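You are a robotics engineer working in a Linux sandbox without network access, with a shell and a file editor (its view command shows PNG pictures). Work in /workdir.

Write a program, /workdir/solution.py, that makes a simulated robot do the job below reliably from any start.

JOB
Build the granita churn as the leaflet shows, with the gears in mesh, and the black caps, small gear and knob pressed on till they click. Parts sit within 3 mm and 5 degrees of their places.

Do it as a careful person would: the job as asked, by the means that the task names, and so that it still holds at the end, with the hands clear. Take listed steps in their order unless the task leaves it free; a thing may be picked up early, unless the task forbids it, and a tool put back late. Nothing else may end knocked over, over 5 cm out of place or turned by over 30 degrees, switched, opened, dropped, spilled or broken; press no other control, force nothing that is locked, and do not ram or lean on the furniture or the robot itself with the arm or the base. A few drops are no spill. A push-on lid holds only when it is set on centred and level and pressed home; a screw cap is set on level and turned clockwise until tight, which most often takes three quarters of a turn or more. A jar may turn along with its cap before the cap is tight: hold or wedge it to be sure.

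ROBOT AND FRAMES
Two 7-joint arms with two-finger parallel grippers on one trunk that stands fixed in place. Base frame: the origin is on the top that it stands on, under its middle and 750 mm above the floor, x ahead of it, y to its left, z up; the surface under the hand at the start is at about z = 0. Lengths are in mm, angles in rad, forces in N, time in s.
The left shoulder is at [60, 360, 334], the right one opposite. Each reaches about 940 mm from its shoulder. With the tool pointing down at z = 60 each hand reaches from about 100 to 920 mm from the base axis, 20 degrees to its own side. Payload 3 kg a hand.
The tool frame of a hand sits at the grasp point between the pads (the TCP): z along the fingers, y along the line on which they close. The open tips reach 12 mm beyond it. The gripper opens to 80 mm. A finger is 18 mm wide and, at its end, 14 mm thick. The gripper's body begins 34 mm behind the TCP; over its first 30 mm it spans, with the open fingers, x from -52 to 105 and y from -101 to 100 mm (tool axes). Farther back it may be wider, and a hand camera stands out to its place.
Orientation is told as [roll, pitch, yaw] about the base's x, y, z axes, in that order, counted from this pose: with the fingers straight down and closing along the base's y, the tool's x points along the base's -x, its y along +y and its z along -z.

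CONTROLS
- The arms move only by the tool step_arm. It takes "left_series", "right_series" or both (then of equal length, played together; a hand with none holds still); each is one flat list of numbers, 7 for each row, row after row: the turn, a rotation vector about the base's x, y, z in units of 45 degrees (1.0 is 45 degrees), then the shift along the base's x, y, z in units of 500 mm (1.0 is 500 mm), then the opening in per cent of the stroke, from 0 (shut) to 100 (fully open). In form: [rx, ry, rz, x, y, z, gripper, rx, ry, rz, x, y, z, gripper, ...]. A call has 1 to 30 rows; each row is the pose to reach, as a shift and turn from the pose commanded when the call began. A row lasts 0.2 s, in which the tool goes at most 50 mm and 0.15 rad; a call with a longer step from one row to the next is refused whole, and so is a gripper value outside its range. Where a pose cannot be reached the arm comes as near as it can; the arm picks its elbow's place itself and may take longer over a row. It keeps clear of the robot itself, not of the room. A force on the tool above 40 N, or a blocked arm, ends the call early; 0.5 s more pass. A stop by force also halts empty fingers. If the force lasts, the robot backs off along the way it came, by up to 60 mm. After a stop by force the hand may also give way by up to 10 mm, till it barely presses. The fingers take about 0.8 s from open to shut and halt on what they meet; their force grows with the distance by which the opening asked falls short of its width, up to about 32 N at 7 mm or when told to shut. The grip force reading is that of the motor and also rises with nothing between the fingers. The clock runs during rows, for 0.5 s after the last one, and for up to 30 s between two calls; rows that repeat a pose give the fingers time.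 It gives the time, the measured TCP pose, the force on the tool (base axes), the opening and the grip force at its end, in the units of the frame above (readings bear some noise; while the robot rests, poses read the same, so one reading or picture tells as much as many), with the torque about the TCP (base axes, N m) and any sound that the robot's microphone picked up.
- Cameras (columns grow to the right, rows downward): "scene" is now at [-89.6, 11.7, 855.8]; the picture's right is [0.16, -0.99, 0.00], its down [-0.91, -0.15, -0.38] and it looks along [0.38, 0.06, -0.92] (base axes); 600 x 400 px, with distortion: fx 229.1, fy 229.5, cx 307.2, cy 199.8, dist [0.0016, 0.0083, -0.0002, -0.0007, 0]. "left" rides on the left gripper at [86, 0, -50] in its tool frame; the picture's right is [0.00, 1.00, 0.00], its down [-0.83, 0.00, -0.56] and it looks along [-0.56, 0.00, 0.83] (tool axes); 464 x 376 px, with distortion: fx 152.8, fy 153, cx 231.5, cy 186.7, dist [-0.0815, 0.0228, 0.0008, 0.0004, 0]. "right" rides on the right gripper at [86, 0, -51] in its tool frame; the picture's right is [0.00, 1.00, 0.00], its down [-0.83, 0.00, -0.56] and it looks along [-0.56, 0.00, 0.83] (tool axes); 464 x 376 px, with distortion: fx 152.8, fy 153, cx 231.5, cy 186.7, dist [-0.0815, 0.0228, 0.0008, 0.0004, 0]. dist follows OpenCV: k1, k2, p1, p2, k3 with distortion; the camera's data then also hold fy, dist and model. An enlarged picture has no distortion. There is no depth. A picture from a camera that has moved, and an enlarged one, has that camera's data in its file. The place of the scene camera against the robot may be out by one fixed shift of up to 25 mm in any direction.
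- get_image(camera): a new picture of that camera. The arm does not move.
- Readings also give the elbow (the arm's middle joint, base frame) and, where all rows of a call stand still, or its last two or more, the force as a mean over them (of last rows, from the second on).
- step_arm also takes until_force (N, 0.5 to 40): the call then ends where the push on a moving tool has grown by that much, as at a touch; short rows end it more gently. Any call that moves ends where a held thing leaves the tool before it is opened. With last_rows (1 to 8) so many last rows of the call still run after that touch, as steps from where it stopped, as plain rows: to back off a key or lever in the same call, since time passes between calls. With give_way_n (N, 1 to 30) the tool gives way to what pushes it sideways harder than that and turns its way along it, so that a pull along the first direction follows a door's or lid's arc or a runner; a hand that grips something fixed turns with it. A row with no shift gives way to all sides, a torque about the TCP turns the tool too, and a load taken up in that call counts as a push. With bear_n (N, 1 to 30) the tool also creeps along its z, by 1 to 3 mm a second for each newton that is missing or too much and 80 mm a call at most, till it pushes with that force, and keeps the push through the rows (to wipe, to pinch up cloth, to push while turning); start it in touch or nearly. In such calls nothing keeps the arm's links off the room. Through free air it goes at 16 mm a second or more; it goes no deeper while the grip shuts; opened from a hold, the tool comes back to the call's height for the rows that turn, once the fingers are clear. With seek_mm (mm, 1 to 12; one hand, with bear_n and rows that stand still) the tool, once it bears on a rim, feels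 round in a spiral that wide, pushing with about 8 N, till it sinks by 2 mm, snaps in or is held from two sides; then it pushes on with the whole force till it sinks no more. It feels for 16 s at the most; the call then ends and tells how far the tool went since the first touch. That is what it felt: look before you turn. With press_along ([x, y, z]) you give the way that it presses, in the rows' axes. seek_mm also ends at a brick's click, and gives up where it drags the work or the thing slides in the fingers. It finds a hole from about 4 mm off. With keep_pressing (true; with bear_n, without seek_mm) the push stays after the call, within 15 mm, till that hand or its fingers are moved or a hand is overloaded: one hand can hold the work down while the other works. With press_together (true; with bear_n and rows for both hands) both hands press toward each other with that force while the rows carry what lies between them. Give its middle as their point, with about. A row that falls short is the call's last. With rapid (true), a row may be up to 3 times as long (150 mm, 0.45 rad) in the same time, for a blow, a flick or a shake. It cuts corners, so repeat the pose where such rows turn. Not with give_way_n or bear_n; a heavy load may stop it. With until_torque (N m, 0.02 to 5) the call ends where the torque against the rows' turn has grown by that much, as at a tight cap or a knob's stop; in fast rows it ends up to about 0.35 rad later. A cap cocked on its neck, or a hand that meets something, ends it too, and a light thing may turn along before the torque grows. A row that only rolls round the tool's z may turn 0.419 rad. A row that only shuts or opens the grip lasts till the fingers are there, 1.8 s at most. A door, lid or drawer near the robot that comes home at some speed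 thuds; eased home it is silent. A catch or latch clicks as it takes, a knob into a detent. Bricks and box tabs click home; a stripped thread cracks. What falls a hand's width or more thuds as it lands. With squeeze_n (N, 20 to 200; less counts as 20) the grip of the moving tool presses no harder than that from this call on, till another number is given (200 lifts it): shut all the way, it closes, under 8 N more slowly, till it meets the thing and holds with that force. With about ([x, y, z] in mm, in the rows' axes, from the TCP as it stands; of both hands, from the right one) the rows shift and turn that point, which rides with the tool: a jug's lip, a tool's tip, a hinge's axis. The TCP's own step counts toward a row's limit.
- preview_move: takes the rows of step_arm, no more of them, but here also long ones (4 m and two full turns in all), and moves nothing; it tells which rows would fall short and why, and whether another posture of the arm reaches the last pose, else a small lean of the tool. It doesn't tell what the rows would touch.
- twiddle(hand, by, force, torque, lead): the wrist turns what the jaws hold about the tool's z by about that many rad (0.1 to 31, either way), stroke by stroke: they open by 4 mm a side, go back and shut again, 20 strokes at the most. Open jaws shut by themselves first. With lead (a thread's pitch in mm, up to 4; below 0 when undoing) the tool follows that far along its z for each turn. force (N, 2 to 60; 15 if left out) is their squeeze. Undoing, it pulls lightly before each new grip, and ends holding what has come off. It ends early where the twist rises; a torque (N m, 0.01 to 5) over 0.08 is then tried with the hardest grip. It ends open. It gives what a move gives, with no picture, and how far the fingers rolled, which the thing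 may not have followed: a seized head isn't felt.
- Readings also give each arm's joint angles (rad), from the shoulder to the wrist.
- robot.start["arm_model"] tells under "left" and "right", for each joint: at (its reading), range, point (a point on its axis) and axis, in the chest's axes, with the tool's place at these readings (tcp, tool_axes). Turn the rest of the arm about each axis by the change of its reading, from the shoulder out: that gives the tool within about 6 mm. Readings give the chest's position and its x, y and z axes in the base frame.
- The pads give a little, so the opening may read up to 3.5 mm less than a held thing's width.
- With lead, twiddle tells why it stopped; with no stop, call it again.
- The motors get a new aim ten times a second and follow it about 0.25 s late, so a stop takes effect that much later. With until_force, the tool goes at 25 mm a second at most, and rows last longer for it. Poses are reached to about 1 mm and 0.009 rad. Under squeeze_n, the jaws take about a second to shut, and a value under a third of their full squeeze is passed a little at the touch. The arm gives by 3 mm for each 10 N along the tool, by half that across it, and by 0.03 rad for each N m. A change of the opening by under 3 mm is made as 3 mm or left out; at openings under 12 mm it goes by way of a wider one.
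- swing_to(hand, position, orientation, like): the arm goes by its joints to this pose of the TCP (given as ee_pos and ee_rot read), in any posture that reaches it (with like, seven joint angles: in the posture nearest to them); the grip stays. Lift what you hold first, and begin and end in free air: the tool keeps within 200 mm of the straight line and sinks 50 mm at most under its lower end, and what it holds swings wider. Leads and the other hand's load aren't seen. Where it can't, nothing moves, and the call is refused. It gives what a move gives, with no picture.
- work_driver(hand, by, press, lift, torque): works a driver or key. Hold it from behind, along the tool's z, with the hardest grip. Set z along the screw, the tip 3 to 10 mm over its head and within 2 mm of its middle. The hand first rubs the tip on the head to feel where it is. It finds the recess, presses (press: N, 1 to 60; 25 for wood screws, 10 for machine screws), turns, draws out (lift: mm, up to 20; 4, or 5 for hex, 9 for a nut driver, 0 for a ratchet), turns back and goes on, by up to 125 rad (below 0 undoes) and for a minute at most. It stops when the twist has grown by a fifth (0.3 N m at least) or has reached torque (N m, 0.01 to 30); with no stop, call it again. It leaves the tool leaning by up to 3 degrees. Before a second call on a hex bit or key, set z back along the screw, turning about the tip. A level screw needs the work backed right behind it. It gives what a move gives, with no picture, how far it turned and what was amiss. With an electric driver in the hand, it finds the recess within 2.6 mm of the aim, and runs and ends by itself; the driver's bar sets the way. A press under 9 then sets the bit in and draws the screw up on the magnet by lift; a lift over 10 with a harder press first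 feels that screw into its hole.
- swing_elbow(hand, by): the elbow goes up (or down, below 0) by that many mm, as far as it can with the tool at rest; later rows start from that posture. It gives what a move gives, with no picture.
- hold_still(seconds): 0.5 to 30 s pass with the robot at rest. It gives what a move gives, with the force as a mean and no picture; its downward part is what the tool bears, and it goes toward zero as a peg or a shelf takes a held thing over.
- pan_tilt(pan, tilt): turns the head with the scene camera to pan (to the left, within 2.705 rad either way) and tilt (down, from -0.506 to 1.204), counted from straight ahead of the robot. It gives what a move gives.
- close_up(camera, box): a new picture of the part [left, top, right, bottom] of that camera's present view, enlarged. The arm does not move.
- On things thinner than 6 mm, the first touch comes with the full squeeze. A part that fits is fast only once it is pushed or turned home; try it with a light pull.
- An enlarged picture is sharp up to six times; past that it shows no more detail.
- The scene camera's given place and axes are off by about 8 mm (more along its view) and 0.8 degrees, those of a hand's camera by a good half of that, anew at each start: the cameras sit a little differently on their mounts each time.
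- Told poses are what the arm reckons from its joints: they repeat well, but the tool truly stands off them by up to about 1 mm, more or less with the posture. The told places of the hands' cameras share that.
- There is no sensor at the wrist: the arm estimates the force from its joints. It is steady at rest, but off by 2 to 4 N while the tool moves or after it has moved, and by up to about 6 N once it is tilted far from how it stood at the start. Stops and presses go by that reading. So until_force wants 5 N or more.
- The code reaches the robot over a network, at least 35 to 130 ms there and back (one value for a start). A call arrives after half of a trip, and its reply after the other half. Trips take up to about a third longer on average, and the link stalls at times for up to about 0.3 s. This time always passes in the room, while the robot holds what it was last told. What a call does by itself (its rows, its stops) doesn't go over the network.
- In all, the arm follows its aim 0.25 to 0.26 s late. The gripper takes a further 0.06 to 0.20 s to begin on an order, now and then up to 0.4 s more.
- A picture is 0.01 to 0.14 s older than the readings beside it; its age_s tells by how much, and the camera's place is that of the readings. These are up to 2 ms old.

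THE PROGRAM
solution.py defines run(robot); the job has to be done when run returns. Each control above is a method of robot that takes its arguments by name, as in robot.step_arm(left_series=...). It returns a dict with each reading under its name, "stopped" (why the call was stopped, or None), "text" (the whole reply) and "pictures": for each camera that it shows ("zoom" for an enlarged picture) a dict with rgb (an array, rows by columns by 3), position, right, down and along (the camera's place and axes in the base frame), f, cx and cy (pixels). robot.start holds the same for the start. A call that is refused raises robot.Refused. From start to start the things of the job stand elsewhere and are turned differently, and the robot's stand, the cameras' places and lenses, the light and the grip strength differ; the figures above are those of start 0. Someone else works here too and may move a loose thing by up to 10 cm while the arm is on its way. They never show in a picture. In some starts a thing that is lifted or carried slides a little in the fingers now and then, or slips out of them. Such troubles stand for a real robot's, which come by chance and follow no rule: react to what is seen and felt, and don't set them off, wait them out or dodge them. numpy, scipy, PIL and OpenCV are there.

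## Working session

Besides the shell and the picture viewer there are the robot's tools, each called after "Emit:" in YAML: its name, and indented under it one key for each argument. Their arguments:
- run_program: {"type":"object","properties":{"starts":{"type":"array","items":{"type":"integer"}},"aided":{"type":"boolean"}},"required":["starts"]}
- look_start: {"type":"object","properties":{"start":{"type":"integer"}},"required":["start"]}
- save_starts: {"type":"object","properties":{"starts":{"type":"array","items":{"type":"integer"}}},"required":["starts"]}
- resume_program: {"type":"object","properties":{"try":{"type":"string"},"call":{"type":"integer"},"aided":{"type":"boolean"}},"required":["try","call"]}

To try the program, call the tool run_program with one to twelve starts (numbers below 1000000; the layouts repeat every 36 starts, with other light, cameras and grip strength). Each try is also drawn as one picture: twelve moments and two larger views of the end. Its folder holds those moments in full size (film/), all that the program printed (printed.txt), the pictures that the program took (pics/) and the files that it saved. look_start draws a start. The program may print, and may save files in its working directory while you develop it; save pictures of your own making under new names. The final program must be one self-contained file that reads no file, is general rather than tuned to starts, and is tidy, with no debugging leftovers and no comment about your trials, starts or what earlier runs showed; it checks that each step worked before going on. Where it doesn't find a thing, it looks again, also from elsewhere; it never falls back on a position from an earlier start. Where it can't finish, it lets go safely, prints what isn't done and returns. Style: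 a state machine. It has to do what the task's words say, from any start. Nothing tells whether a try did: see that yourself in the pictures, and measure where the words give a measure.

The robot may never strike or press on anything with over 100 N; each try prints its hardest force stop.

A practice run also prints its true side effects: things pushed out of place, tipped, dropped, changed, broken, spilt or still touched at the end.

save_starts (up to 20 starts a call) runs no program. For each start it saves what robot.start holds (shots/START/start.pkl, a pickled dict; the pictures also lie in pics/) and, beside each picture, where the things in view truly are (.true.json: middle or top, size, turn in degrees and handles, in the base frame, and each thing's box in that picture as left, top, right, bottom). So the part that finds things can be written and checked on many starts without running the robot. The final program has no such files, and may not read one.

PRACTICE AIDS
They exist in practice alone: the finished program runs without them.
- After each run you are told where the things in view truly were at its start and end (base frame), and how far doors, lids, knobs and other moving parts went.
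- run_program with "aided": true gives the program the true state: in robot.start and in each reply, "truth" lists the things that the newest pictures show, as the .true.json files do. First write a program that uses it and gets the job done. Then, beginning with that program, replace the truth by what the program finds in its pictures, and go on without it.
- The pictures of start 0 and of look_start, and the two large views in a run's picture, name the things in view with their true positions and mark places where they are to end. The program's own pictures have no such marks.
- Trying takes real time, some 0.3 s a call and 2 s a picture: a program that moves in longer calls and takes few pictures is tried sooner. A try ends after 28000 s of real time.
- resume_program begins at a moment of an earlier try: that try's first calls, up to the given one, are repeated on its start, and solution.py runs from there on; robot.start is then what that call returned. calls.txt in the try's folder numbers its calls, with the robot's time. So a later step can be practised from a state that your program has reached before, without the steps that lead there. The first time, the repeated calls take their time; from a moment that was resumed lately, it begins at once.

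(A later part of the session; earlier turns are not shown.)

```bash
cd /workdir && cat src/f_hand.py src/e_arm.py
```

```text
# ---------------------------------------------------------------- driving the hands

FINEST_PIXEL = 0.17  # mm; the shapes are no truer than that


class Trouble(Exception):
    """A step did not go as planned; the state machine decides what to do about it."""


class NoWay(Trouble):
    """An arm found no clear way to where it should go."""


class FellShort(Trouble):
    """An arm could not go all the way."""


class Lost(Trouble):
    """A part is not where it should be."""


class StandMoved(Trouble):
    """The stand is not where it was."""


class Hand:
    """One arm with its gripper and camera."""

    STROKE = 80.0

    def __init__(self, robot, name):
        self.robot, self.name, self.reading = robot, name, robot.start
        self.arm = Arm(robot.start['arm_model'][name], robot.start['chest position'])
        self.lens = robot.start['pictures'][name]
        self.mounts = [inverse(self.pose) @ camera_pose(self.lens)]
        self.correction, self.aimed = np.eye(4), False
        self.opening = self.STROKE
        self.load, self.held_gap = np.zeros((0, 4)), 0.0
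        self.clicks, self.wood = 0, None

    @property
    def pose(self):
        pose = shift(*self.reading[self.name + '_ee_pos'])
        pose[:3, :3] = Rotation.from_euler('xyz', self.reading[self.name + '_ee_rot']).as_matrix()
        return pose @ POINTING_DOWN

    @property
    def joints(self):
        return np.array(self.reading[self.name + '_joint angles'])

    @property
    def gap(self):
        return self.reading[self.name + '_finger_gap']

    @property
    def force(self):
        return np.array(self.reading[self.name + '_force'])

    @property
    def clearance(self):
        """How far the gripper is above the bench."""
        return carry(self.pose, hand_corners(round(self.gap)))[:, 2].min()

    @property
    def mount(self):
        """Where the camera is told to sit on the tool, averaged over the readings."""
        mount = shift(*np.median([origin(pose) for pose in self.mounts], 0))
        mount[:3, :3] = Rotation.from_matrix([pose[:3, :3] for pose in self.mounts]).mean().as_matrix()
        return mount

    def take_on(self, points):
        """From now on the hand carries a thing with these points (tool frame)."""
        self.load, self.held_gap = as_balls(thinned(points, 20), 12.0), self.gap

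    def unload(self):
        self.load, self.held_gap = np.zeros((0, 4)), 0.0

    def note(self, reading):
        self.reading = reading
        self.clicks += any(word in str(reading.get('heard')) for word in ('snap', 'click'))
        if self.gap < max(self.held_gap - 5, self.held_gap / 2):
            self.unload()
            raise Lost(f'the {self.name} hand has lost its load')
        return reading

    def series(self, steps):
        return {self.name + '_series': [float(value) for step in steps for value in (
            *np.divide(step[3:], PI / 4), *np.divide(step[:3], 500), 100 * self.opening / self.STROKE)]}

    def steps_to(self, poses):
        return [np.r_[origin(pose) - origin(self.pose), rotvec_between(self.pose, pose)] for pose in poses]

    def can_follow(self, poses):
        """Whether the robot itself finds the way through these poses in reach."""
        return 'every row is in reach' in self.robot.preview_move(**self.series(self.steps_to(poses)))['text']

    def rows(self, steps, **options):
        """Plays steps (shift, turn) from the commanded pose; tells whether all of them were played."""
        reading = self.note(self.robot.step_arm(**self.series(steps), **options))
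        if any('out of reach' in key for key in reading):
            raise FellShort(f'the {self.name} arm fell short of its pose')
        return not reading['stopped']

    def slide(self, way, turning=(0, 0, 0), pace=30.0, **options):
        """Moves the tool by `way` in a straight line, `pace` mm to a row; tells whether nothing stopped it."""
        count = max(1, int(np.ceil(max(norm(way) / pace, norm(turning) / 0.11))))
        step = np.r_[way, turning] / count
        return all(self.rows(np.outer(np.arange(1, min(30, count - done) + 1), step), **options)
                   for done in range(0, count, 30))

    def move(self, pose, **options):
        if not self.slide(origin(pose) - origin(self.pose), rotvec_between(self.pose, pose), **options):
            raise Trouble(f'the {self.name} hand was stopped on its way')

    def align(self, pose, points):
        """Moves to a pose and takes up what the arm lags, till `points` (tool frame) are over their places."""
        for _ in range(4):
            self.move(pose)
            if norm((carry(pose, points) - carry(self.pose, points))[:, :2]).max() < 0.6:
                break

    def grip(self, opening, **options):
        self.opening = float(np.clip(opening, 0, self.STROKE))
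        self.rows(np.zeros((1, 6)), **options)

    def wait(self, seconds=0.5):
        self.note(self.robot.hold_still(seconds=seconds))

    def travel(self, goal, room):
        """Goes by the joints to a posture, on a way that is clear of the room."""
        for _ in range(3):
            start = self.joints
            for way in itertools.islice(room.routes(self.arm, start, goal, self.load), 4):
                postures = [joints for begin, end in zip([start] + way, way) for joints in np.linspace(
                    begin, end, 2 + int(np.abs(end - begin)[:6].max()))[1:]]
                if all(self.swing(joints) or self.glide(joints) for joints in postures):
                    return
                if np.abs(self.joints - start).max() > 0.05:
                    break
            else:
                break
        raise NoWay(f'the {self.name} arm found no clear way')

    def swing(self, joints):
        """Has the robot swing the arm to a posture; tells whether it would."""
        pose = self.arm.tool(joints)
        angles = Rotation.from_matrix((pose @ POINTING_DOWN)[:3, :3]).as_euler('xyz')
        try:
            reading = self.robot.swing_to(hand=self.name, position=origin(pose).tolist(), orientation=angles.tolist(),
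                                          like=joints.tolist())
        except self.robot.Refused:
            return False
        if self.note(reading)['stopped']:
            raise Trouble(f'the {self.name} arm was stopped on its way: {reading["stopped"]}')
        return True

    def glide(self, joints):
        """The same by rows, which the robot plays closer to its trunk than it will swing."""
        count = 1 + int(np.abs(joints - self.joints).sum() / 0.05)
        poses = [self.arm.tool(each) for each in np.linspace(self.joints, joints, count + 1)[1:]]
        for done in range(0, count, 30):
            if not self.can_follow(poses[done:done + 30]):
                return False
            if not self.rows(self.steps_to(poses[done:done + 30])):
                raise Trouble(f'the {self.name} arm was stopped on its way')
        return True

    def view(self, picture):
        told = camera_pose(picture)
        self.mounts = self.mounts[-40:] + [inverse(self.pose) @ told]
        tool = told @ inverse(self.mount)
        view = View(picture, told @ self.correction, [(hand_shape(round(self.gap)), tool)], self.wood)
        view.hand, view.told, view.tool = self, told, tool
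        return view

    def look_wide(self):
        return self.view(self.robot.get_image(camera=self.name)['pictures'][self.name])

    def look(self, box):
        box = [int(round(value)) for value in box]
        return self.view(self.robot.close_up(camera=self.name, box=box)['pictures']['zoom'])

    def look_at(self, points, margin):
        """An enlarged picture that takes in the points and `margin` mm around them."""
        lens = self.lens
        local = carry(inverse(self.pose @ self.mount @ self.correction), np.atleast_2d(points))
        depth = np.maximum(local[:, 2:], 30)
        flat = np.clip(local[:, :2] / depth, -1.6, 1.6)
        square = (flat ** 2).sum(1, keepdims=True)
        bulge = 1 + lens['dist'][0] * square + lens['dist'][1] * square ** 2
        pixels = (lens['cx'], lens['cy']) + lens['f'] * flat * bulge
        extra = lens['f'] * margin / depth * np.sqrt(1 + square)
        size = np.array(lens['rgb'].shape[1::-1])
        low, high = (pixels - extra).min(0), (pixels + extra).max(0)
        half = size / 2 * np.clip(((high - low) / size).max(), max(1 / 6, FINEST_PIXEL * lens['f'] / depth.mean()), 1)
        middle = np.clip((low + high) / 2, half, size - half)
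        return self.look(np.r_[middle - half, middle + half])

# ---------------------------------------------------------------- the arms' geometry

UPPER_ARM, FOREARM, WRIST = np.array([82.5, 0, 316]), np.array([-82.5, 0, 384]), np.array([-88.0, 0, 207])
MAST_BALLS = np.array([(21 - 0.2 * z, 0, z, 22) for z in range(120, 800, 30)] + [(-110, 0, 850, 80)], float)
# Balls (x, y, z, radius) around each link of the right arm, in that link's frame.
LINK_BALLS = [np.array(balls, float) for balls in (
    [(0, 0, 110, 62), (0, 0, 190, 62), (30, 0, 265, 62), (82.5, 50, 316, 62), (82.5, -50, 316, 62)],
    [(-70, 0, 60, 62), (-82.5, 0, 130, 60), (-82.5, 0, 195, 58)],
    [(0, 55, -130, 45), (0, 75, -65, 42), (0, 60, 0, 60)],
    [(0, 0, 0, 56), (-88, 0, -35, 50), (-88, 0, 20, 50), (-88, 0, 75, 48)],
    [(0, y, -68, 40) for y in (-70, -25, 25, 70)] + [(90, 0, -68, 26), (-40, 0, -65, 28),
                                                     (0, 45, -12, 26), (0, -45, -12, 26), (0, 0, -10, 24)])]
UPPER_BALLS, HAND_BALLS = len(LINK_BALLS[0]), len(LINK_BALLS[-1])


def about_z(angles):
    cos, sin, zero = np.cos(angles), np.sin(angles), np.zeros_like(angles)
    return np.stack([cos, -sin, zero, sin, cos, zero, zero, zero, zero + 1], -1).reshape(zero.shape + (3, 3))


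def about_y(angles):
    cos, sin, zero = np.cos(angles), np.sin(angles), np.zeros_like(angles)
    return np.stack([cos, zero, sin, zero, zero + 1, zero, -sin, zero, cos], -1).reshape(zero.shape + (3, 3))


def ball_gaps(balls, others):
    """The least gap between each set of `balls` and the `others`."""
    apart = norm(balls[..., None, :3] - others[:, :3]) - balls[..., None, 3] - others[:, 3]
    return apart.min((-2, -1))


class Arm:
    """Kinematics of one arm; the left one is the mirror image of the right."""

    def __init__(self, model, chest):
        self.side = np.sign(model['axis'][0][2])
        self.signs = np.where(np.arange(7) % 2, 1.0, self.side)
        self.shoulder = np.add(model['point'][0], chest)
        self.limits = np.array(model['range'])
        x, y, top = self.shoulder
        self.column = np.array([(x, y, z, 66) for z in np.arange(40, top - 30, 50)]
                               + [(x, y, top, 90), (x - 80, y, 45, 85)])

    def links(self, joints):
        """The (origin, axes) of the upper arm, elbow, forearm, wrist and tool."""
        q = np.moveaxis(np.asarray(joints, float) * self.signs, -1, 0)
        upper = about_z(q[0]) @ about_y(q[1]) @ about_z(q[2])
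        lower = upper @ about_y(q[3])
        fore = lower @ about_z(q[4])
        hand = fore @ about_y(q[5])
        elbow = self.shoulder + upper @ UPPER_ARM
        wrist = elbow + lower @ FOREARM
        return [(self.shoulder + 0 * elbow, upper), (elbow, lower), (wrist, fore), (wrist, hand),
                (wrist + hand @ WRIST, hand @ about_z(q[6]))]

    def tool(self, joints):
        pose = np.eye(4)
        pose[:3, 3], pose[:3, :3] = self.links(joints)[-1]
        return pose

    def balls(self, joints, load=np.zeros((0, 4))):
        """Balls around the moving links, and around the `load` (tool frame), for each posture."""
        sets = []
        mirrored = [balls * (1, self.side, 1, 1) for balls in LINK_BALLS]
        for (place, axes), balls in zip(self.links(joints), mirrored[:-1] + [np.vstack([load, mirrored[-1]])]):
            centres = place[..., None, :] + balls[:, :3] @ np.swapaxes(axes, -1, -2)
            sets.append(np.concatenate([centres, np.broadcast_to(balls[:, 3:], centres.shape[:-1] + (1,))], -1))
        return np.concatenate(sets, -2)

    def postures(self, pose, count=200):
        """The ways to reach a pose with the elbow more or less up, out of `count` angles of the last joint."""
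        last = np.linspace(*self.limits[6], count + 2)[1:-1] * self.side
        hand = pose[:3, :3] @ about_z(-last)
        wrist = origin(pose) - self.shoulder - hand @ WRIST
        in_hand = np.einsum('nji,nj->ni', hand, wrist)
        a, b = norm(UPPER_ARM), norm(FOREARM)
        branches = []
        with np.errstate(invalid='ignore'):
            bend = (np.arccos(((wrist ** 2).sum(1) - a * a - b * b) / (2 * a * b))
                    + np.arctan2(UPPER_ARM[0], UPPER_ARM[2]) - np.arctan2(FOREARM[0], FOREARM[2]))
            in_lower = about_y(-bend) @ UPPER_ARM + FOREARM
            spread = np.arccos(in_lower[:, 2] / np.hypot(in_hand[:, 0], in_hand[:, 2]))
            for flip in (1, -1):
                nod = wrap(flip * spread - np.arctan2(in_hand[:, 0], in_hand[:, 2]) - 1.3) + 1.3
                in_fore = np.einsum('nij,nj->ni', about_y(nod), in_hand)
                twist = wrap(np.arctan2(0 * bend, in_lower[:, 0]) - np.arctan2(in_fore[:, 1], in_fore[:, 0]))
                upper = hand @ about_y(-nod) @ about_z(-twist) @ about_y(-bend)
                for lean in (1, -1):
                    branches.append(np.stack([np.arctan2(lean * upper[:, 1, 2], lean * upper[:, 0, 2]),
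                                              lean * np.arccos(np.clip(upper[:, 2, 2], -1, 1)),
                                              np.arctan2(lean * upper[:, 2, 1], -lean * upper[:, 2, 0]),
                                              bend, twist, nod, last], 1))
            joints = np.vstack(branches) * self.signs
            return joints[(self.slack(joints) > 0.03).all(1) & (np.abs(joints[:, 2]) < 1.4)]

    def slack(self, joints):
        """How far each joint is from its stops; a stretched elbow counts as at a stop."""
        low = np.where(np.arange(7) == 3, 0.62, self.limits[:, 0])
        return np.minimum(joints - low, self.limits[:, 1] - joints)


class Trunk:
    """The robot's fixed parts, and the fences that its own guard draws around each arm's foot and shoulder."""

    SHOULDER_FENCE = 135.0

    def __init__(self, shoulders):
        self.shape, self.shoulders, self.axes = trunk_shape(shoulders), np.array(shoulders), np.array(shoulders)[:, :2]
        fences = [(x, y, z) + (FOOT_RADIUS + 4) * circle(120) for x, y in self.axes for z in range(4, 260, 5)]
        outside = self.shape.skin[norm(self.shape.skin[:, None, :2] - self.axes).min(1) > FOOT_RADIUS + 2]
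        self.balls = np.vstack([as_balls(outside, 4.0), as_balls(np.vstack(fences), 0.0)])

    def way_out(self, points):
        """The shift that takes points on the bench out from under the arms' feet."""
        nearest = min((points[:, None, :2] - self.axes).reshape(-1, 2), key=norm)
        return np.r_[unit(nearest) * max(FOOT_RADIUS + 7 - norm(nearest), 0), 0]


class Room:
    """What an arm has to keep clear of: small balls on things, the bench, the walls and the rest of the robot."""

    def __init__(self, things, walls, trunk, robot_balls):
        self.things = np.vstack([things, trunk.balls])
        self.walls, self.trunk, self.robot_balls = np.array(walls), trunk, robot_balls
        self.tree = cKDTree(self.things[:, :3], balanced_tree=False)

    def around_hand(self, pose, gap):
        """The room left around the gripper; the fingertips may come close to the bench."""
        corners = carry(pose, hand_corners(round(gap)))
        if corners[:8, 2].min() < 0.8:
            return -1.0
        room = min(30.0, corners[8:, 2].min(), (self.walls - corners[:, :2]).min(),
                   norm(corners[:, None] - self.trunk.shoulders).min() - Trunk.SHOULDER_FENCE)
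        near = self.things[self.tree.query_ball_point(carry(pose, Z * -55), 150)]
        local = carry(inverse(pose), near[:, :3])
        close = (np.abs(local[:, 0] - 28) < 115) & (local[:, 2] < 42)
        return (hand_shape(round(gap)).distance(local[close]) - near[close, 3]).min(initial=room)

    def around_points(self, points, with_trunk=True):
        apart, index = self.tree.query(points, eps=0.08, distance_upper_bound=130)
        apart = np.where(with_trunk | (index < len(self.things) - len(self.trunk.balls)), apart, np.inf)
        return apart - self.things[np.minimum(index, len(self.things) - 1), 3]

    def around_arm(self, arm, joints, load=np.zeros((0, 4)), with_hand=True):
        """The room left around the arm in each posture."""
        balls = arm.balls(joints, load)
        tested = balls if with_hand else balls[..., :-HAND_BALLS - len(load), :]
        room = np.min([self.around_points(tested[..., :3]), tested[..., 2], (self.walls - tested[..., :2]).min(-1)], 0)
        return np.min([(room - tested[..., 3]).min(-1), ball_gaps(tested, self.robot_balls),
                       ball_gaps(balls[..., UPPER_BALLS + 1:, :], arm.column) + 8], 0)

    def around_trunk(self, points):
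        return self.trunk.shape.distance(points).min()

    def best_posture(self, arm, poses, bound=np.inf):
        """The cost of the best way through `poses`, and its posture at the first; None if none is within `bound`."""
        chain = []
        for pose in reversed(poses):
            options = arm.postures(pose)
            if not len(options):
                return None
            chain.insert(0, options[norm(chain[0][:, None] - options).argmin(1)] if chain else options)
        joints = np.stack(chain, 1)
        joints = joints[np.abs(np.diff(joints, axis=1)).max((1, 2), initial=0) < 0.9]
        cost = (joints ** 2 @ (0.04, 0, 0.5, 0, 0.15, 0, 0)).max(1)
        cost += 6 * np.maximum(0.25 - arm.slack(joints), 0).sum(2).max(1)
        order = cost.argsort()[:min(40, (cost < bound).sum())]
        if not len(order):
            return None
        room = self.around_arm(arm, joints[order], with_hand=False).min(1)
        cost = np.where(room > 12, cost[order] + np.maximum(60 - room, 0) / 25, np.inf)
        return (cost.min(), joints[order[cost.argmin()], 0]) if cost.min() < bound else None

    def waypoints(self, arm, start, goal, load):
        """Clear postures scattered around the straight way between two, with the hand hardly more tilted."""
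        dice, count = np.random.default_rng(0), 1500
        shares = np.clip(dice.uniform(-0.3, 1.3, (count, 1)), 0, 1)
        scatter = dice.normal(size=(count, 7)) * dice.uniform(0.08, 0.6, (count, 1))
        scatter[:, 5] = 0.3 * scatter[:, 5] - scatter[:, 1] - scatter[:, 3]
        joints = np.vstack([start, goal, start + shares * (goal - start) + scatter * (1, 0.8, 0.6, 0.8, 0.4, 1, 1)])
        tilts = np.arccos(-arm.links(joints)[-1][1][:, 2, 2].clip(-1, 1))
        joints = joints[2:][(tilts[2:] < tilts[:2].max() + 0.45) & (arm.slack(joints[2:]) > 0.08).all(1)]
        return joints[self.around_arm(arm, joints, load) > 35][:130]

    def routes(self, arm, start, goal, load):
        """Yields clear ways between two postures as lists of postures, the shorter ones first."""
        ends = self.around_arm(arm, np.array([start, goal]), load)

        @functools.cache
        def clear(a, b):
            joints = np.linspace(nodes[a], nodes[b], 2 + int(np.abs(nodes[b] - nodes[a]).max() / 0.04))
            needed = np.min([np.full(len(joints), 25.0)] + [room - 4 + 25 * np.abs(joints - end)[:, :6].max(1)
                                                            for end, room in zip((start, goal), ends)], 0)
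            return (self.around_arm(arm, joints, load) > needed).all()

        nodes = np.array([start, goal])
        if clear(0, 1):
            yield [goal]
        nodes = np.vstack([nodes, self.waypoints(arm, start, goal, load)])
        lengths = norm((nodes[:, None] - nodes) * (1, 1, 0.7, 0.8, 0.5, 0.5, 0.3)) + 0.3
        lengths[0, 1] = np.inf
        for _ in range(900):
            before, way = dijkstra(lengths, indices=0, return_predecessors=True)[1], [1]
            while way[0] > 0:
                way.insert(0, before[way[0]])
            if way[0] < 0:
                return
            legs = list(zip(way, way[1:]))
            blocked = next((leg for leg in legs[:1] + legs[:0:-1] if not clear(*sorted(leg))), None)
            if blocked is None:
                yield list(nodes[way[1:]])
            lengths[blocked or legs[0]] = np.inf
```

```bash
cd /workdir && cat src/g_kit.py
```

```text
# ---------------------------------------------------------------- how the parts lie, are held and go together

CELL = 3.0
BENCH = np.stack(np.meshgrid(np.arange(-20, 790, CELL), np.arange(-1000, 790, CELL), indexing='ij'), -1)
PAD = np.array([(x, 0, z) for x in np.linspace(-9, 9, 19) for z in np.linspace(-7, 11.7, 19)])
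LEANS = ((0.0, 0.0), (0.2, 0.5), (-0.2, 0.6), (0.4, 1.0), (-0.4, 1.2), (0.6, 1.8))
FINE = (0.0, PI / 36, -PI / 36)
EASY, HARD = 5.5, 30.0  # bounds on the cost of a plan; a grasp that costs more will only do for a tug

# The closing fingers turn the part on the bench by `skew`. They come in along their own axis for the last `entry` mm.
Grasp = collections.namedtuple('Grasp', 'pose width cost skew entry', defaults=[0.0, 0.0])


def pinches(width, tip, top, headings, leans=LEANS, x=0.0, y=0.0, cost=0.0, beyond=0.0):
    """Grasps with the fingertips at the height `tip`, and the pads, as far as they lie below `top`, around (x, y).

    That point lies `beyond` mm farther out toward the tips of a leaning hand.
    """
    grasps = []
    for heading, (lean, lean_cost) in itertools.product(headings, leans):
        pose = tool_at(0, 0, 0, heading, lean)
        pad, ahead = carry(pose, PAD), unit(pose[:3, 2] * (1, 1, 0))
        z = max(tip - pad[:, 2].min(), 2.5 - carry(pose, hand_corners(0)[8:])[:, 2].min())
        touching = pad[pad[:, 2] + z < top]
        if len(touching) > 12:
            middle = touching.mean(0) + beyond * ahead
            if np.sum(np.abs((touching - middle) @ ahead + 2 * (cost > HARD)) < 0.5) >= 3:
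                grasps.append(Grasp(shift(x - middle[0], y - middle[1], z) @ pose, width, cost + lean_cost))
    return grasps


def reaches(width, tip, top, headings, cost=0.0):
    """Grasps with the hand leaning far over, for things that lie close to the robot."""
    leans = ((-0.55, 2.0), (0.8, 2.2), (0.88, 2.4), (0.95, 2.6), (-0.62, 2.8))
    return [grasp for beyond in (0, 3, 5.5, 8, 10.5) for grasp in pinches(
        width, tip, top, headings, leans, cost=cost + beyond ** 2 / 12 + HARD * (beyond > 4), beyond=beyond)]


def askew(grasps):
    """The grasps, and the same with the hand turned so that it has to swing the part round as it closes."""
    return grasps + [Grasp(turn(Z * skew) @ grasp.pose, grasp.width, grasp.cost + 3 + 4 * abs(skew), skew)
                     for grasp in grasps for skew in (0.3, -0.3, 0.65, -0.65)]


def slants(width, x, z, y=0.0, cost=0.0, entry=0.0):
    """Grasps at a point by a hand that leans toward +x; leaning the other way, it turns that side of the part up."""
    leans = ((0, PI / 4, 0.0), (0, 0.62, 0.3), (0, 0.95, 0.3), (PI, -PI / 4, 0.3), (PI, -0.62, 0.5))
    return [Grasp(tool_at(x, y, z, heading, lean), width, cost + extra, entry=entry) for heading, lean, extra in leans]


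def lifts(width, tip, top, places=(0,), headings=(0, PI)):
    """Grasps, at some places along x, that only serve to bring a fallen part to a better spot."""
    leans = LEANS + ((-0.55, 2.0), (0.85, 2.4))
    return [grasp for x in places for grasp in pinches(width, tip, top, headings, leans, x, cost=EASY + abs(x) / 30)]


def drags(top, places=(0,)):
    """Grasps of no width: the fingertips only bear on the top of a fallen part, to draw it out of a tight spot."""
    grasps = []
    for x, heading, lean in itertools.product(places, spins(PI / 6), (0, 0.45, -0.45, 0.9)):
        pose = tool_at(0, 0, 0, heading, lean)
        touch = carry(pose, (-9 * np.sign(lean), 0, 11.7))
        grasps.append(Grasp(shift(*(x, 0, top) - touch) @ pose, 0.0, HARD + 15 + 2 * abs(lean) + abs(x) / 20))
    return grasps


def spins(period):
    """The turns after which a thing is the same again; a period of 0 stands for a round thing."""
    return np.arange(0, 2 * PI - 0.01, period or PI / 12)


class Rest:
    """A way in which a part lies on the bench; `pose` is the part's pose in a frame on the bench below it.

    It is looked for at the height `level`. It is the same again after a turn by `period`,
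    and nearly the same after one by `alike`.
    """

    def __init__(self, shape, level, period, grasps, alike=None, pose=np.eye(4)):
        self.shape, self.level, self.pose = shape.moved(pose), level, pose
        self.period, self.alike = period, alike or period
        self.grasps = sorted(grasps, key=lambda grasp: grasp.cost)
        self.radius, self.plain = norm(self.shape.skin[:, :2]).max(), self

    def propped(self, tilt):
        """The same rest, tilted and lifted by other things; its `plain` rest is this one."""
        grasps = [grasp._replace(pose=tool, cost=grasp.cost + 1 + tool[2, 2], entry=max(grasp.entry, 25) * bool(grasp.width))
                  for grasp, yaw in itertools.product(self.grasps, spins(self.period))
                  if not grasp.skew and (tool := tilt @ turn(Z * yaw) @ grasp.pose)[2, 2] < -0.4]
        rest = Rest(self.shape.moved(inverse(self.pose)), self.level, 2 * PI, grasps, pose=tilt @ self.pose)
        rest.plain = self
        return rest

    def stencil(self):
        """Weights, a millimetre apart, that respond to the paint as it shows from straight above."""
        reach = np.arange(-np.ceil(self.radius) - 21, np.ceil(self.radius) + 22)
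        points = np.stack(np.meshgrid(reach, reach, [0], indexing='ij'), -1).reshape(-1, 3)
        inside = np.concatenate([self.shape.shows_paint(chunk, Z * 1e5) for chunk in np.array_split(points, 20)])
        apart = ndimage.distance_transform_edt(~inside.reshape(len(reach), -1))
        inside, around = apart < 1.5, (apart > 6) & (apart < 20)
        return (inside / inside.sum() - 0.9 * around / around.sum()).astype(np.float32)

    def response(self, share, yaw):
        size = len(self.stencil)
        cells = 2 * int(size / CELL / 2) + 1
        warp = cv2.getRotationMatrix2D((size // 2, size // 2), np.degrees(yaw), 1 / CELL)
        warp[:, 2] += cells // 2 - size // 2
        weights = cv2.warpAffine(cv2.GaussianBlur(self.stencil, (0, 0), CELL / 2), warp, (cells, cells))
        return cv2.filter2D(share, -1, weights * CELL ** 2, borderType=cv2.BORDER_REPLICATE)


# Built in, a part is the same again after a turn by `period`. It is laid out in the first of its `rests`;
# after a fall it may be in another one.
Kind = collections.namedtuple('Kind', 'name shape period rests')


def upright(name, shape, level, period, grasps, alike=None):
    return Kind(name, shape, period, [Rest(shape, level, period, grasps, alike)])


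def add_side(kind, height, grasps, spin=0.0, alike=PI, shape=None):
    """Lets a part lie with its axis at `height` and its top toward +x."""
    pose = shift(-kind.shape.skin[:, 2].max() / 2, 0, height) @ turn(Y * PI / 2) @ turn(Z * spin)
    kind.rests.append(Rest(shape or kind.shape, 1.5 * height, 2 * PI, grasps, alike, pose))


def add_upside_down(kind, grasps, spin=0.0):
    top = kind.shape.skin[:, 2].max()
    kind.rests.append(Rest(kind.shape, top, kind.period, grasps, pose=shift(z=top) @ turn(Y * PI) @ turn(Z * spin)))


def knob_kind():
    """The knob lies on its side: a hand that leans one way takes it, and leans the other way to set it on."""
    shape, lying = knob_shape(), shift(-16.5, 0, 8.5) @ turn(Y * np.radians(88))
    grasps = (pinches(18, 1.4, 15.6, [0], ((PI / 4, 0.0), (0.65, 0.4), (0.92, 0.6)), x=2.5)
              + askew(pinches(18, 1.4, 15.6, [0, PI], LEANS[:5], cost=EASY) + reaches(18, 1.4, 13, [0, PI], EASY))
              + pinches(33, 1.4, 15.6, [PI / 2, -PI / 2], LEANS[:5], cost=EASY + 3)
              + reaches(33, 1.4, 13, [PI / 2, -PI / 2], EASY + 3))
    return Kind('knob', shape, 0, [Rest(shape, 9, 2 * PI, grasps, PI, lying)])


STAND = upright('stand', stand_shape(), 80, PI, [])
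PACK = upright('chiller pack', pack_shape(), 80, PI,
               askew(pinches(20, 75.8, 92, [0]) + reaches(20, 75.8, 92, [0]))
               + pinches(66, 75.8, 92, [PI / 2], cost=0.2) + pinches(66, 82, 92, [PI / 2], cost=1.7)
               + [grasp for x in (20, -20) for grasp in pinches(20, 75.8, 92, [0], x=x, cost=1.2)]
               + reaches(66, 80, 92, [PI / 2]))
CAN = upright('can', can_shape(), 103, 0,
              pinches(3.6, 78, 105, [0, PI], y=40.6) + pinches(3.6, 95.7, 105, [0, PI], y=40.6, cost=2.5))
PADDLE = upright('paddle', paddle_shape(), 70, PI / 2, pinches(10, 110, 134, np.arange(4) * PI / 8))
LID = upright('lid', lid_shape(), 9, 0,
              pinches(27, 12, 27, [0]) + pinches(27, 17, 27, [0], cost=2.0) + reaches(27, 13, 27, FINE))
BRIDGE = upright('bridge', bridge_shape(), 6, 2 * PI,
                 [grasp for x in (2, 18, -15, 55, -50, 88, -88) for grasp in pinches(
                     30, 1.6, 9, [0, PI], x=x, cost=abs(x - 2) / 15)]
                 + pinches(7.5, 11.5, 24, np.arange(1, 24) * PI / 12, x=AXLE_X, cost=5.0), PI)
CAP = upright('cap', cap_shape(), 12, 0, pinches(19, 2.2, 16, [0]) + reaches(19, 2.2, 16, FINE))
SMALL_GEAR = upright('small gear', small_gear_shape(), 10, PI / 6,
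                     pinches(16.5, 13.2, 20.5, [0, PI / 12]) + reaches(16.5, 13, 20.5, np.arange(4) * PI / 24))
LARGE_GEAR = upright('large gear', large_gear_shape(), 8, 2 * PI,
                     pinches(50.5, 1.6, 11, spins(PI / 12)) + reaches(50.5, 1.6, 11, spins(PI / 12)), PI / 12)
CRANK_PIN = with_crank_pin(Shape(GREY))
KNOB = knob_kind()

add_side(PACK, 10.05, slants(66, 43.6, 16.4) + slants(66, 30, 16.4, cost=0.5) + slants(66, 30, 20, cost=1.5)
         + lifts(66, 1.6, 17, (0, 20, -20, 36, -36)) + drags(20.1, (0, 34, -34)), PI / 2, shape=striped_pack_shape())
add_side(PACK, 33.05, slants(20, 43.6, 48) + slants(20, 32, 54, cost=0.5) + lifts(20, 46, 63, (0, 20, -20, 36, -36))
         + drags(66.1, (0, 28, -28)), shape=striped_pack_shape())
add_side(CAN, 42, slants(4.5, 47, 45, 40.3, entry=40) + slants(4.5, 47, 45, -40.3, entry=40) + drags(83.5, (0, 30, -30)))
add_side(PADDLE, 27.4, slants(10, 48, 29) + lifts(10, 15, 33, (20, 45)) + lifts(54.9, 42, 57, (-20, -50)), PI / 4, 2 * PI)
add_side(CAP, 10, slants(19, 8, 16.4) + slants(19, 11, 20, cost=1.0) + lifts(19, 1.6, 18)
         + lifts(18, 1.6, 17, headings=(PI / 2, -PI / 2)) + drags(19.5), alike=PI / 2)
add_upside_down(CAP, slants(19, 10, 20) + lifts(19, 2.2, 16, headings=[0]))
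add_side(SMALL_GEAR, 13.3, slants(16.5, 16.5, 16.4) + lifts(26.4, 1.6, 20, [-5])
         + lifts(22, 3, 20, headings=(PI / 2, -PI / 2)) + drags(26, [-5]), PI / 12)
add_upside_down(SMALL_GEAR, slants(26.4, 6.7, 20) + lifts(26.4, 9, 22, headings=[0]), PI / 12)

# The leaflet's steps. A part goes to the place `at` on its `base`, at the height `z` and the turn `yaw`
# in the stand's frame. It first meets something `lead` mm above that.
Step = collections.namedtuple('Step', 'kind base at z yaw lead clicks')
STEPS = (
    [Step(PACK, STAND, carry(pose, -Y * SLOT_Y)[:2], FLOOR_Z, yaw_of(pose), 73, False) for pose in QUARTERS]
    + [Step(CAN, STAND, (0, 0), FLOOR_Z, 0, 94, False),
       Step(PADDLE, STAND, (0, 0), 16, 0, 101, False),
       Step(LID, PADDLE, (0, 0), 110, 0, 55, False),
       Step(BRIDGE, STAND, (0, 0), BRIDGE_Z, 0, 25, False)]
    + [Step(CAP, STAND, (side * POST_X, 0), 150, 0, 14, True) for side in (1, -1)]
    + [Step(SMALL_GEAR, BRIDGE, (0, 0), 150.8, 0, 15, True),
       Step(LARGE_GEAR, BRIDGE, (AXLE_X, 0), 151, -PI / 2, 16, False),
       Step(KNOB, LARGE_GEAR, (CRANK_RADIUS, 0), 163.3, 0, 14, True)])


class Part:
    """A part of the kit. Its pose is told in the frame of its `holder`: the bench (None), a hand or the stand."""

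    def __init__(self, kind, rest, spot):
        self.kind, self.shape = kind, kind.shape
        self.lay(rest, spot)

    def lay(self, rest, spot):
        self.rest, self.holder, self.local = rest, None, spot @ rest.pose

    def attach(self, holder, pose):
        self.holder, self.local = holder, inverse(holder.pose) @ pose

    @property
    def pose(self):
        return self.local if self.holder is None else self.holder.pose @ self.local

    @property
    def spot(self):
        return self.pose @ inverse(self.rest.pose)

    @property
    def skin(self):
        return carry(self.pose, self.shape.skin)

    @property
    def propped(self):
        return self.rest is not self.rest.plain


# ---------------------------------------------------------------- choosing a grasp and the ways to and from it

# The poses of a way lead from free air down to the `end`-th of the poses that were on offer.
Way = collections.namedtuple('Way', 'cost poses lift posture end')
NEAR, RELEASE = 35.0, 9.0
NO_LOAD = -50 * Z[None]  # a point inside the hand
DRIFTS = ((0, 0.0), (70, 0.0), (70, 0.9), (70, -0.9), (130, 0.0), (110, 1.5), (110, -1.5))  # how far, and which way round


def opening_for(grasp):
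    return min(Hand.STROKE, (grasp.width + 18 * abs(np.sin(grasp.skew))) / np.cos(grasp.skew) + 12)


def hold_of(rest, grasp):
    """The tool's pose in the frame of the part, once the fingers have closed on it."""
    return inverse(rest.pose) @ turn(-Z * grasp.skew) @ grasp.pose


def tightness(room):
    return 2.5 * np.exp(-room / 7) if room > 1.5 else np.inf


def on_bench(kind, pose):
    return carry(pose, kind.shape.skin)[:, 2].min() < FLOOR_Z / 2


def priced(room, targets, hold, gap):
    """The (cost, tool pose) pairs for holding a part at each of the `targets` (cost, pose)."""
    return [(cost + tightness(room.around_hand(pose @ hold, gap)), pose @ hold) for cost, pose in targets]


def between(start, end, count):
    return [shift(*(origin(end) - origin(start)) * share) @ start for share in np.linspace(0, 1, count)]


def passable(room, near, hover, gap, load):
    """Whether the hand and its load have room between two poses close to the robot."""
    poses = between(near, hover, 13)
    passed = np.vstack([carry(pose, load) for pose in poses[4::2]])
    slanting = norm(origin(hover)[:2] - origin(near)[:2]) > 1
    return (room.around_trunk(passed) > 4 and (not slanting or room.around_points(passed, False).min() > 3)
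            and all(room.around_hand(pose, gap) > 1.5 for pose in poses))


def best_way(room, arm, ends, gap, load, bound, plumbs=(NEAR, 22.0), rise=130.0):
    """The cheapest way down to one of the `ends` (cost, tool pose), with `load` (points) in the hand on part of it.

    Its last stretch, as long as one of the `plumbs`, is plumb. Close to the robot it may come in on a slant.
    """
    best = None
    for index, (cost, end) in sorted(enumerate(ends), key=lambda each: each[1][0]):
        if cost >= bound:
            break
        outward = np.r_[min(origin(end)[:2] - np.vstack([(0, 0), room.trunk.axes]), key=norm), 0]
        close = norm(outward) < 300
        least = close and room.best_posture(arm, [end], bound - cost)
        for (drift, aside), lift in itertools.product(DRIFTS, plumbs) if least else [(DRIFTS[0], plumbs[0])] * (not close):
            extra = cost + drift / 300 + abs(aside) / 2 + (plumbs[0] - lift) / 15
            if close and extra + least[0] >= bound:
                continue
            near, hover = raised(end, lift), shift(*carry(turn(Z * aside), drift * unit(outward)) + Z * rise) @ end
            found = ((not close or passable(room, near, hover, gap, load))
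                     and room.best_posture(arm, between(hover, near, 2 + close) + [end], bound - extra))
            if found:
                bound = extra + found[0]
                best = Way(bound, [hover, near, end], lift, found[1], index)
    return best
```

```bash
cd /workdir && tail -32 runs/049_start185/log.txt | grep -v "fit fit_\|edges" | cut -c1-300; echo ------; grep -nE "STATE (tug|make_room|trim|seek_stand)|TROUBLE|FORCED|NEW (churn stand|small gear)|plan |identify" runs/049_start186/log.txt | sed -n '/plan small gear/,$p' | cut -c1-210 | head -70
```

```text
  78.9      stand [ 412.06    2.75    0.01    0.      0.   -109.28] [array([-3.46, -6.04,  7.51,  0.34, -0.09, -0.23]), array([-1.87,  2.46, -2.98, -0.16,  0.09, -0.31])] walls [735. 735.]
  78.9 STATE map_bench 0  calls 74
  78.9      cand chiller pack [(0.93, 0, [184, 249, 79]), (0.92, 0, [402, 370, 153]), (0.88, 0, [267, 330, 146]), (0.84, 0, [412, 161, 16]), (0.35, 0, [134, -862, 91]), (0.32, 0, [176, 215, 73])]
  78.9      cand can [(0.84, 0, [452, 258, 0]), (0.33, 0, [34, -4, 0]), (0.21, 0, [88, -297, 0])]
  78.9      cand paddle [(0.88, 0, [367, -291, 27]), (0.39, 0, [414, 523, 42]), (0.39, 0, [301, 503, 71])]
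  78.9      cand lid [(0.96, 0, [304, 216, 0]), (0.47, 0, [430, 551, 0]), (0.19, 0, [56, -415, 0])]
  78.9      cand bridge [(0.95, 0, [266, 18, -90]), (0.51, 0, [266, -20, 90]), (0.49, 0, [265, 59, -90])]
  78.9      cand large gear [(0.88, 0, [169, 83, -45]), (0.5, 0, [106, -648, 60]), (0.49, 0, [109, -565, 45])]
  78.9      cand cap [(0.83, 0, [264, -313, 0]), (0.82, 0, [138, -275, 0]), (0.45, 0, [465, 699, 0]), (0.45, 0, [428, -48, 0])]
  78.9      cand small gear [(0.71, 0, [83, -98, 0]), (0.28, 0, [291, 630, 0]), (0.21, 0, [492, 451, 0])]
  78.9      cand knob [(0.86, 0, [257, -215, -159]), (0.46, 0, [531, 465, -75]), (0.36, 0, [37, -638, -25])]
  78.9 STATE choose 0  calls 74
  78.9      plan chiller pack right cost 2.44 grasp 66 0.7 fetch 0.93 [ 402.  370.   89.    0.   11. -117.] bring 1.51 [359.  21. 101.   0.  11. 161.] cpu 0.8
  78.9 STATE approach 0 chiller pack calls 74
 107.4    swing r   -> [429.4, 205.8, 280.1] F [1.3, 0.2, 0.8] gap 79.9  
 109.2    swing r   -> [401.2, 369.9, 218.1] F [1.4, 0.1, 2.2] gap 79.9  
 109.2      settle [-0.74 -1.1   0.61] at [403.25 371.09 153.2 ] 0.78
 109.2 STATE grasp 0 chiller pack calls 78
 110.2    step_ r (1, [0.0, 0.0, 0.0], 78)  -> [401.3, 369.3, 219.1] F [1.4, 0.4, 1.6] gap 79.9  
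 114.7    step_ r (4, [1.7, 1.3, -95.0], 78) {'until_force': 16.0} -> [402.7, 370.7, 124.0] F [-0.9, -1.7, 2.0] gap 79.9  
 114.7      NEW spindle holder [425.0, 435.0, 15.0] -90.0 0 was []
 114.7      settle [ 0.3  -0.12 -0.59] at [403.03 371.33 152.61] 0.73
 116.7    step_ r (5, [0.1, 0.2, -29.9], 78) {'until_force': 8.0} -> [403.5, 371.0, 93.9] F [0.9, -1.1, 1.3] gap 79.9  
 117.6    step_ r (2, [-0.7, -0.1, -4.8], 78)  -> [402.3, 370.8, 88.8] F [0.2, -0.6, 1.7] gap 79.9  
 119.3    step_ r (1, [0.0, 0.0, 0.0], 0)  -> [402.4, 370.8, 89.0] F [0.1, -0.6, 1.8] gap 65.9  
 121.0    step_ r (4, [0.0, 0.0, 101.6], 0)  -> [401.5, 370.2, 163.0] F [0.2, 0.5, 0.3] gap 65.9  {'right hand out of reach, approached as far as the arm can': 'row 3 (row 3: the arm is stretched; short by 3.0 mm and 0.017 rad)'}
 121.0 STATE recover 0 chiller pack calls 86
 123.1    step_ r (3, [0.3, -0.2, 56.1], 0)  -> [402.9, 370.6, 217.7] F [0.8, 0.2, -1.2] gap 65.9  
 123.1 STATE route 0 chiller pack calls 87
 123.1      plan chiller pack right cost 2.44 grasp 66 0.7 fetch 0.93 [ 402.  370.   89.    0.   11. -117.] bring 1.51 [359.  21. 101.   0.  11. 161.] cpu 0.0
------
1269:1394.8      plan small gear right cost 2.11 grasp 16 1.0 fetch 1.28 [ 457. -570.   27.    0.   23. -120.] bring 0.83 [ 371. -381.  177.    0.   23.  -30.] cpu 0.7
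1282:1410.3 FORCED DROP small gear
1292:1417.4      NEW small gear [467.0, -570.0, 11.0] 9.0 0 was [[459, -568, 11]]
1316:1452.2      identify small gear 3 0.78 (0, '', array([ 467.23, -569.74,    0.  ,    0.  ,    0.  ,   10.15])) mine [ 467.2 -569.7   11. ] true [467.0, -570.0, 11.0] yaw 9.0 tilt 0 z [0.0, 22.0]
1318:1452.2      plan small gear right cost 2.3 grasp 16 1.0 fetch 1.55 [ 467. -571.   27.    0.   23. -125.] bring 0.76 [ 370. -380.  177.    0.   23.   45.] cpu 0.7
1333:1475.1 TROUBLE the right hand has lost its load
1342:1480.4      NEW small gear [507.0, -545.0, 11.0] -126.0 180 was [[459, -568, 11], [467, -570, 11]]
1365:1508.7      identify small gear 3 0.79 (2, '', array([ 507.31, -543.99,   22.  ,  180.  ,    0.  ,  175.61])) mine [ 507.3 -544.    11. ] true [507.0, -545.0, 11.0] yaw -126.0 tilt 180 z [0.0, 22.0]
1367:1508.7 STATE make_room 10 small gear calls 983
1368:1508.7 STATE trim_margins 10 small gear calls 983
1369:1508.7 TROUBLE there is no clear way to take the small gear
1372:1508.7 STATE make_room 10 small gear calls 983
1373:1508.7 STATE tug 10 chiller pack calls 983
1384:1550.1 STATE seek_stand 10 chiller pack calls 994
1387:1552.8      NEW churn stand [371.0, -347.0, 82.0] -86.0 0 was [[369, -380, 82]]
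1405:1559.6      plan small gear right cost 6.3 grasp 26 0.3 fetch 3.12 [ 501. -545.   20.    0.   54. -169.] bring 3.18 [ 240. -131.   20.    0.  -36.  -90.] cpu 3.6
1435:1602.5      plan small gear left cost 3.84 grasp 16 0.3 fetch 2.6 [ 240. -156.   16.    0.   36.  -90.] bring 0.94 [ 374. -346.  178.   -0.  -54. -131.] cpu 0.5
1441:1613.4      NEW small gear [241.0, -140.0, 13.0] -1.0 91 was [[459, -568, 11], [467, -570, 11], [507, -545, 11]]
1454:1627.7 TROUBLE the left hand has lost its load
1462:1632.5      NEW small gear [288.0, 10.0, 11.0] 33.0 0 was [[459, -568, 11], [467, -570, 11], [507, -545, 11], [241, -140, 13]]
1470:1648.5      identify small gear 3 0.83 (0, '', array([288.52,   9.9 ,   0.  ,   0.  ,   0.  ,   4.37])) mine [288.5   9.9  11. ] true [288.0, 10.0, 11.0] yaw 33.0 tilt 0 z [0.0, 22.0]
1472:1648.5      plan small gear left cost 5.37 grasp 16 3.0 fetch 4.47 [288.   5.  28.   0.  46. -93.] bring 0.9 [ 376. -346.  178.   -0.   46.   26.] cpu 0.4
1512:1692.7      NEW small gear [372.0, -348.0, 162.0] 156.0 0 was [[467, -570, 11], [507, -545, 11], [241, -140, 13], [288, 10, 11]]
1520:1700.6 STATE make_room 11 small gear calls 1092
1521:1700.6 STATE tug 11 chiller pack calls 1092
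1534:1737.4 STATE seek_stand 11 chiller pack calls 1105
1537:1740.3      NEW churn stand [354.0, -318.0, 82.0] -83.0 0 was [[369, -380, 82], [371, -347, 82]]
1548:1740.3      NEW small gear [355.0, -320.0, 162.0] 161.0 0 was [[507, -545, 11], [241, -140, 13], [288, 10, 11], [372, -348, 162]]
1556:1747.3      plan large gear right cost 4.6 grasp 50 0.0 fetch 3.45 [ 488. -385.   13.    0.    0.   15.] bring 1.15 [ 380. -120.   13.    0.    0.  -60.] cpu 6.0
1569:1770.2 FORCED DROP large gear
1578:1775.9      NEW churn stand [349.0, -322.0, 82.0] -88.0 0 was [[369, -380, 82], [371, -347, 82], [354, -318, 82]]
1590:1775.9      NEW small gear [350.0, -323.0, 162.0] 155.0 0 was 
1599:1793.1      identify large gear 3 0.78 (0, '', array([ 480.54, -308.88,    0.  ,    0.  ,    0.  ,  177.33])) mine [ 480.5 -308.9   13. ] true [480.0, -310.0, 13.0] yaw -93.0 tilt 0 z [0.0, 26.0]
1601:1793.1 STATE make_room 11 large gear calls 1139
1602:1793.1 STATE tug 11 chiller pack calls 1139
1608:1821.9 TROUBLE the right hand was stopped on its way
1613:1825.6 STATE seek_stand 11 chiller pack calls 1148
1623:1842.2 STATE make_room 11 chiller pack calls 1155
1624:1842.2 STATE tug 11 chiller pack calls 1155
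1635:1876.0 STATE seek_stand 11 chiller pack calls 1166
1638:1879.2      NEW churn stand [316.0, -322.0, 82.0] -87.0 0 was [[369, -380, 82], [371, -347, 82], [354, -318, 82], [349, -322, 82]]
1649:1879.2      NEW small gear [317.0, -324.0, 162.0] 155.0 0 was 
1657:1892.5 STATE make_room 11 chiller pack calls 1173
1658:1892.5 STATE tug 11 chiller pack calls 1173
1669:1926.4 STATE seek_stand 11 chiller pack calls 1184
1672:1929.3      NEW churn stand [283.0, -321.0, 82.0] -87.0 0 was [[371, -347, 82], [354, -318, 82], [349, -322, 82], [316, -322, 82]]
1683:1929.3      NEW small gear [285.0, -323.0, 162.0] 155.0 0 was 
1691:1936.2      plan large gear right cost 2.98 grasp 50 0.0 fetch 1.45 [ 481. -309.   13.    0.    0.   -3.] bring 1.53 [ 400. -140.   13.    0.    0.  -60.] cpu 10.0
1714:1967.5 TROUBLE the right hand has lost its load
1730:1989.8      identify large gear 3 0.8 (0, '', array([ 441.82, -275.61,    0.  ,    0.  ,    0.  ,  152.96])) mine [ 441.8 -275.6   12.9] true [442.0, -276.0, 13.0] yaw -117.0 tilt 0 z [0.0, 26.0]
1732:1989.8      plan large gear left cost 4.65 grasp 50 1.0 fetch 3.05 [ 443. -274.   16.    0.   23.   48.] bring 1.29 [ 286. -357.  167.    0.   23.   77.] cpu 1.3
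1806:2054.9 STATE make_room 12 large gear calls 1267
1807:2054.9 STATE trim_margins 12 large gear calls 1267
1808:2054.9 TROUBLE there is no clear way to take the knob
1811:2054.9 STATE make_room 12 large gear calls 1267
1812:2054.9 STATE trim_margins 12 large gear calls 1267
1813:2054.9 TROUBLE there is no clear way to take the knob
1816:2054.9 STATE make_room 12 large gear calls 1267
1817:2054.9 STATE trim_margins 12 large gear calls 1267
1818:2054.9 TROUBLE there is no clear way to take the knob
1821:2054.9 STATE make_room 12 large gear calls 1267
1822:2054.9 STATE trim_margins 12 large gear calls 1267
1823:2054.9 TROUBLE there is no clear way to take the knob
1826:2054.9 STATE make_room 12 large gear calls 1267
1827:2054.9 STATE trim_margins 12 large gear calls 1267
1828:2054.9 TROUBLE there is no clear way to take the knob
1831:2054.9 STATE make_room 12 large gear calls 1267
1832:2054.9 STATE trim_margins 12 large gear calls 1267
1833:2054.9 TROUBLE there is no clear way to take the knob
```

```bash
cd /workdir && grep -nE "TROUBLE|FORCED|NEW (freez)|plan can|identify can" runs/049_start189/log.txt | cut -c1-210 | tail -22; ls runs/049_start189/film
```

```text
119: 171.1 FORCED DROP chiller pack
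451: 468.8      plan can left cost 2.98 grasp 4 0.0 fetch 0.03 [ 511.  331.   90.    0.    0. -105.] bring 2.64 [446.  -2. 101.   0.   0.  60.] cpu 0.5
468: 488.3 FORCED DROP can
478: 494.4      NEW freezing can [705.0, 416.0, 42.0] -4.0 90 was [[549, 323, 53]]
516: 515.9      identify can 3 0.5 (1, '', array([707.9 , 467.24,  42.  ,  93.76,  90.  ,   0.  ])) mine [704.4 414.8  42. ] true [705.0, 416.0, 42.0] yaw -4.0 tilt 90 z [-17.0, 101.0]
541: 559.6      NEW freezing can [695.0, 416.0, 42.0] -2.0 90 was [[549, 323, 53], [705, 416, 42]]
573: 580.1      identify can 2 0.6 (1, '', array([692.2 , 362.49,  42.  , -87.8 ,  90.  ,   0.  ])) mine [694.2 415.   42. ] true [695.0, 416.0, 42.0] yaw -2.0 tilt 90 z [-17.0, 101.0]
577: 580.1 TROUBLE there is no clear way to take the can
582: 580.1 TROUBLE there is no clear way to take the can
587: 580.1 TROUBLE there is no clear way to take the can
592: 580.1 TROUBLE there is no clear way to take the can
597: 580.1 TROUBLE there is no clear way to take the can
00_0s.png
01_24s.png
02_47s.png
03_67s.png
04_120s.png
05_155s.png
06_208s.png
07_267s.png
08_333s.png
09_395s.png
10_489s.png
11_598s.png
```

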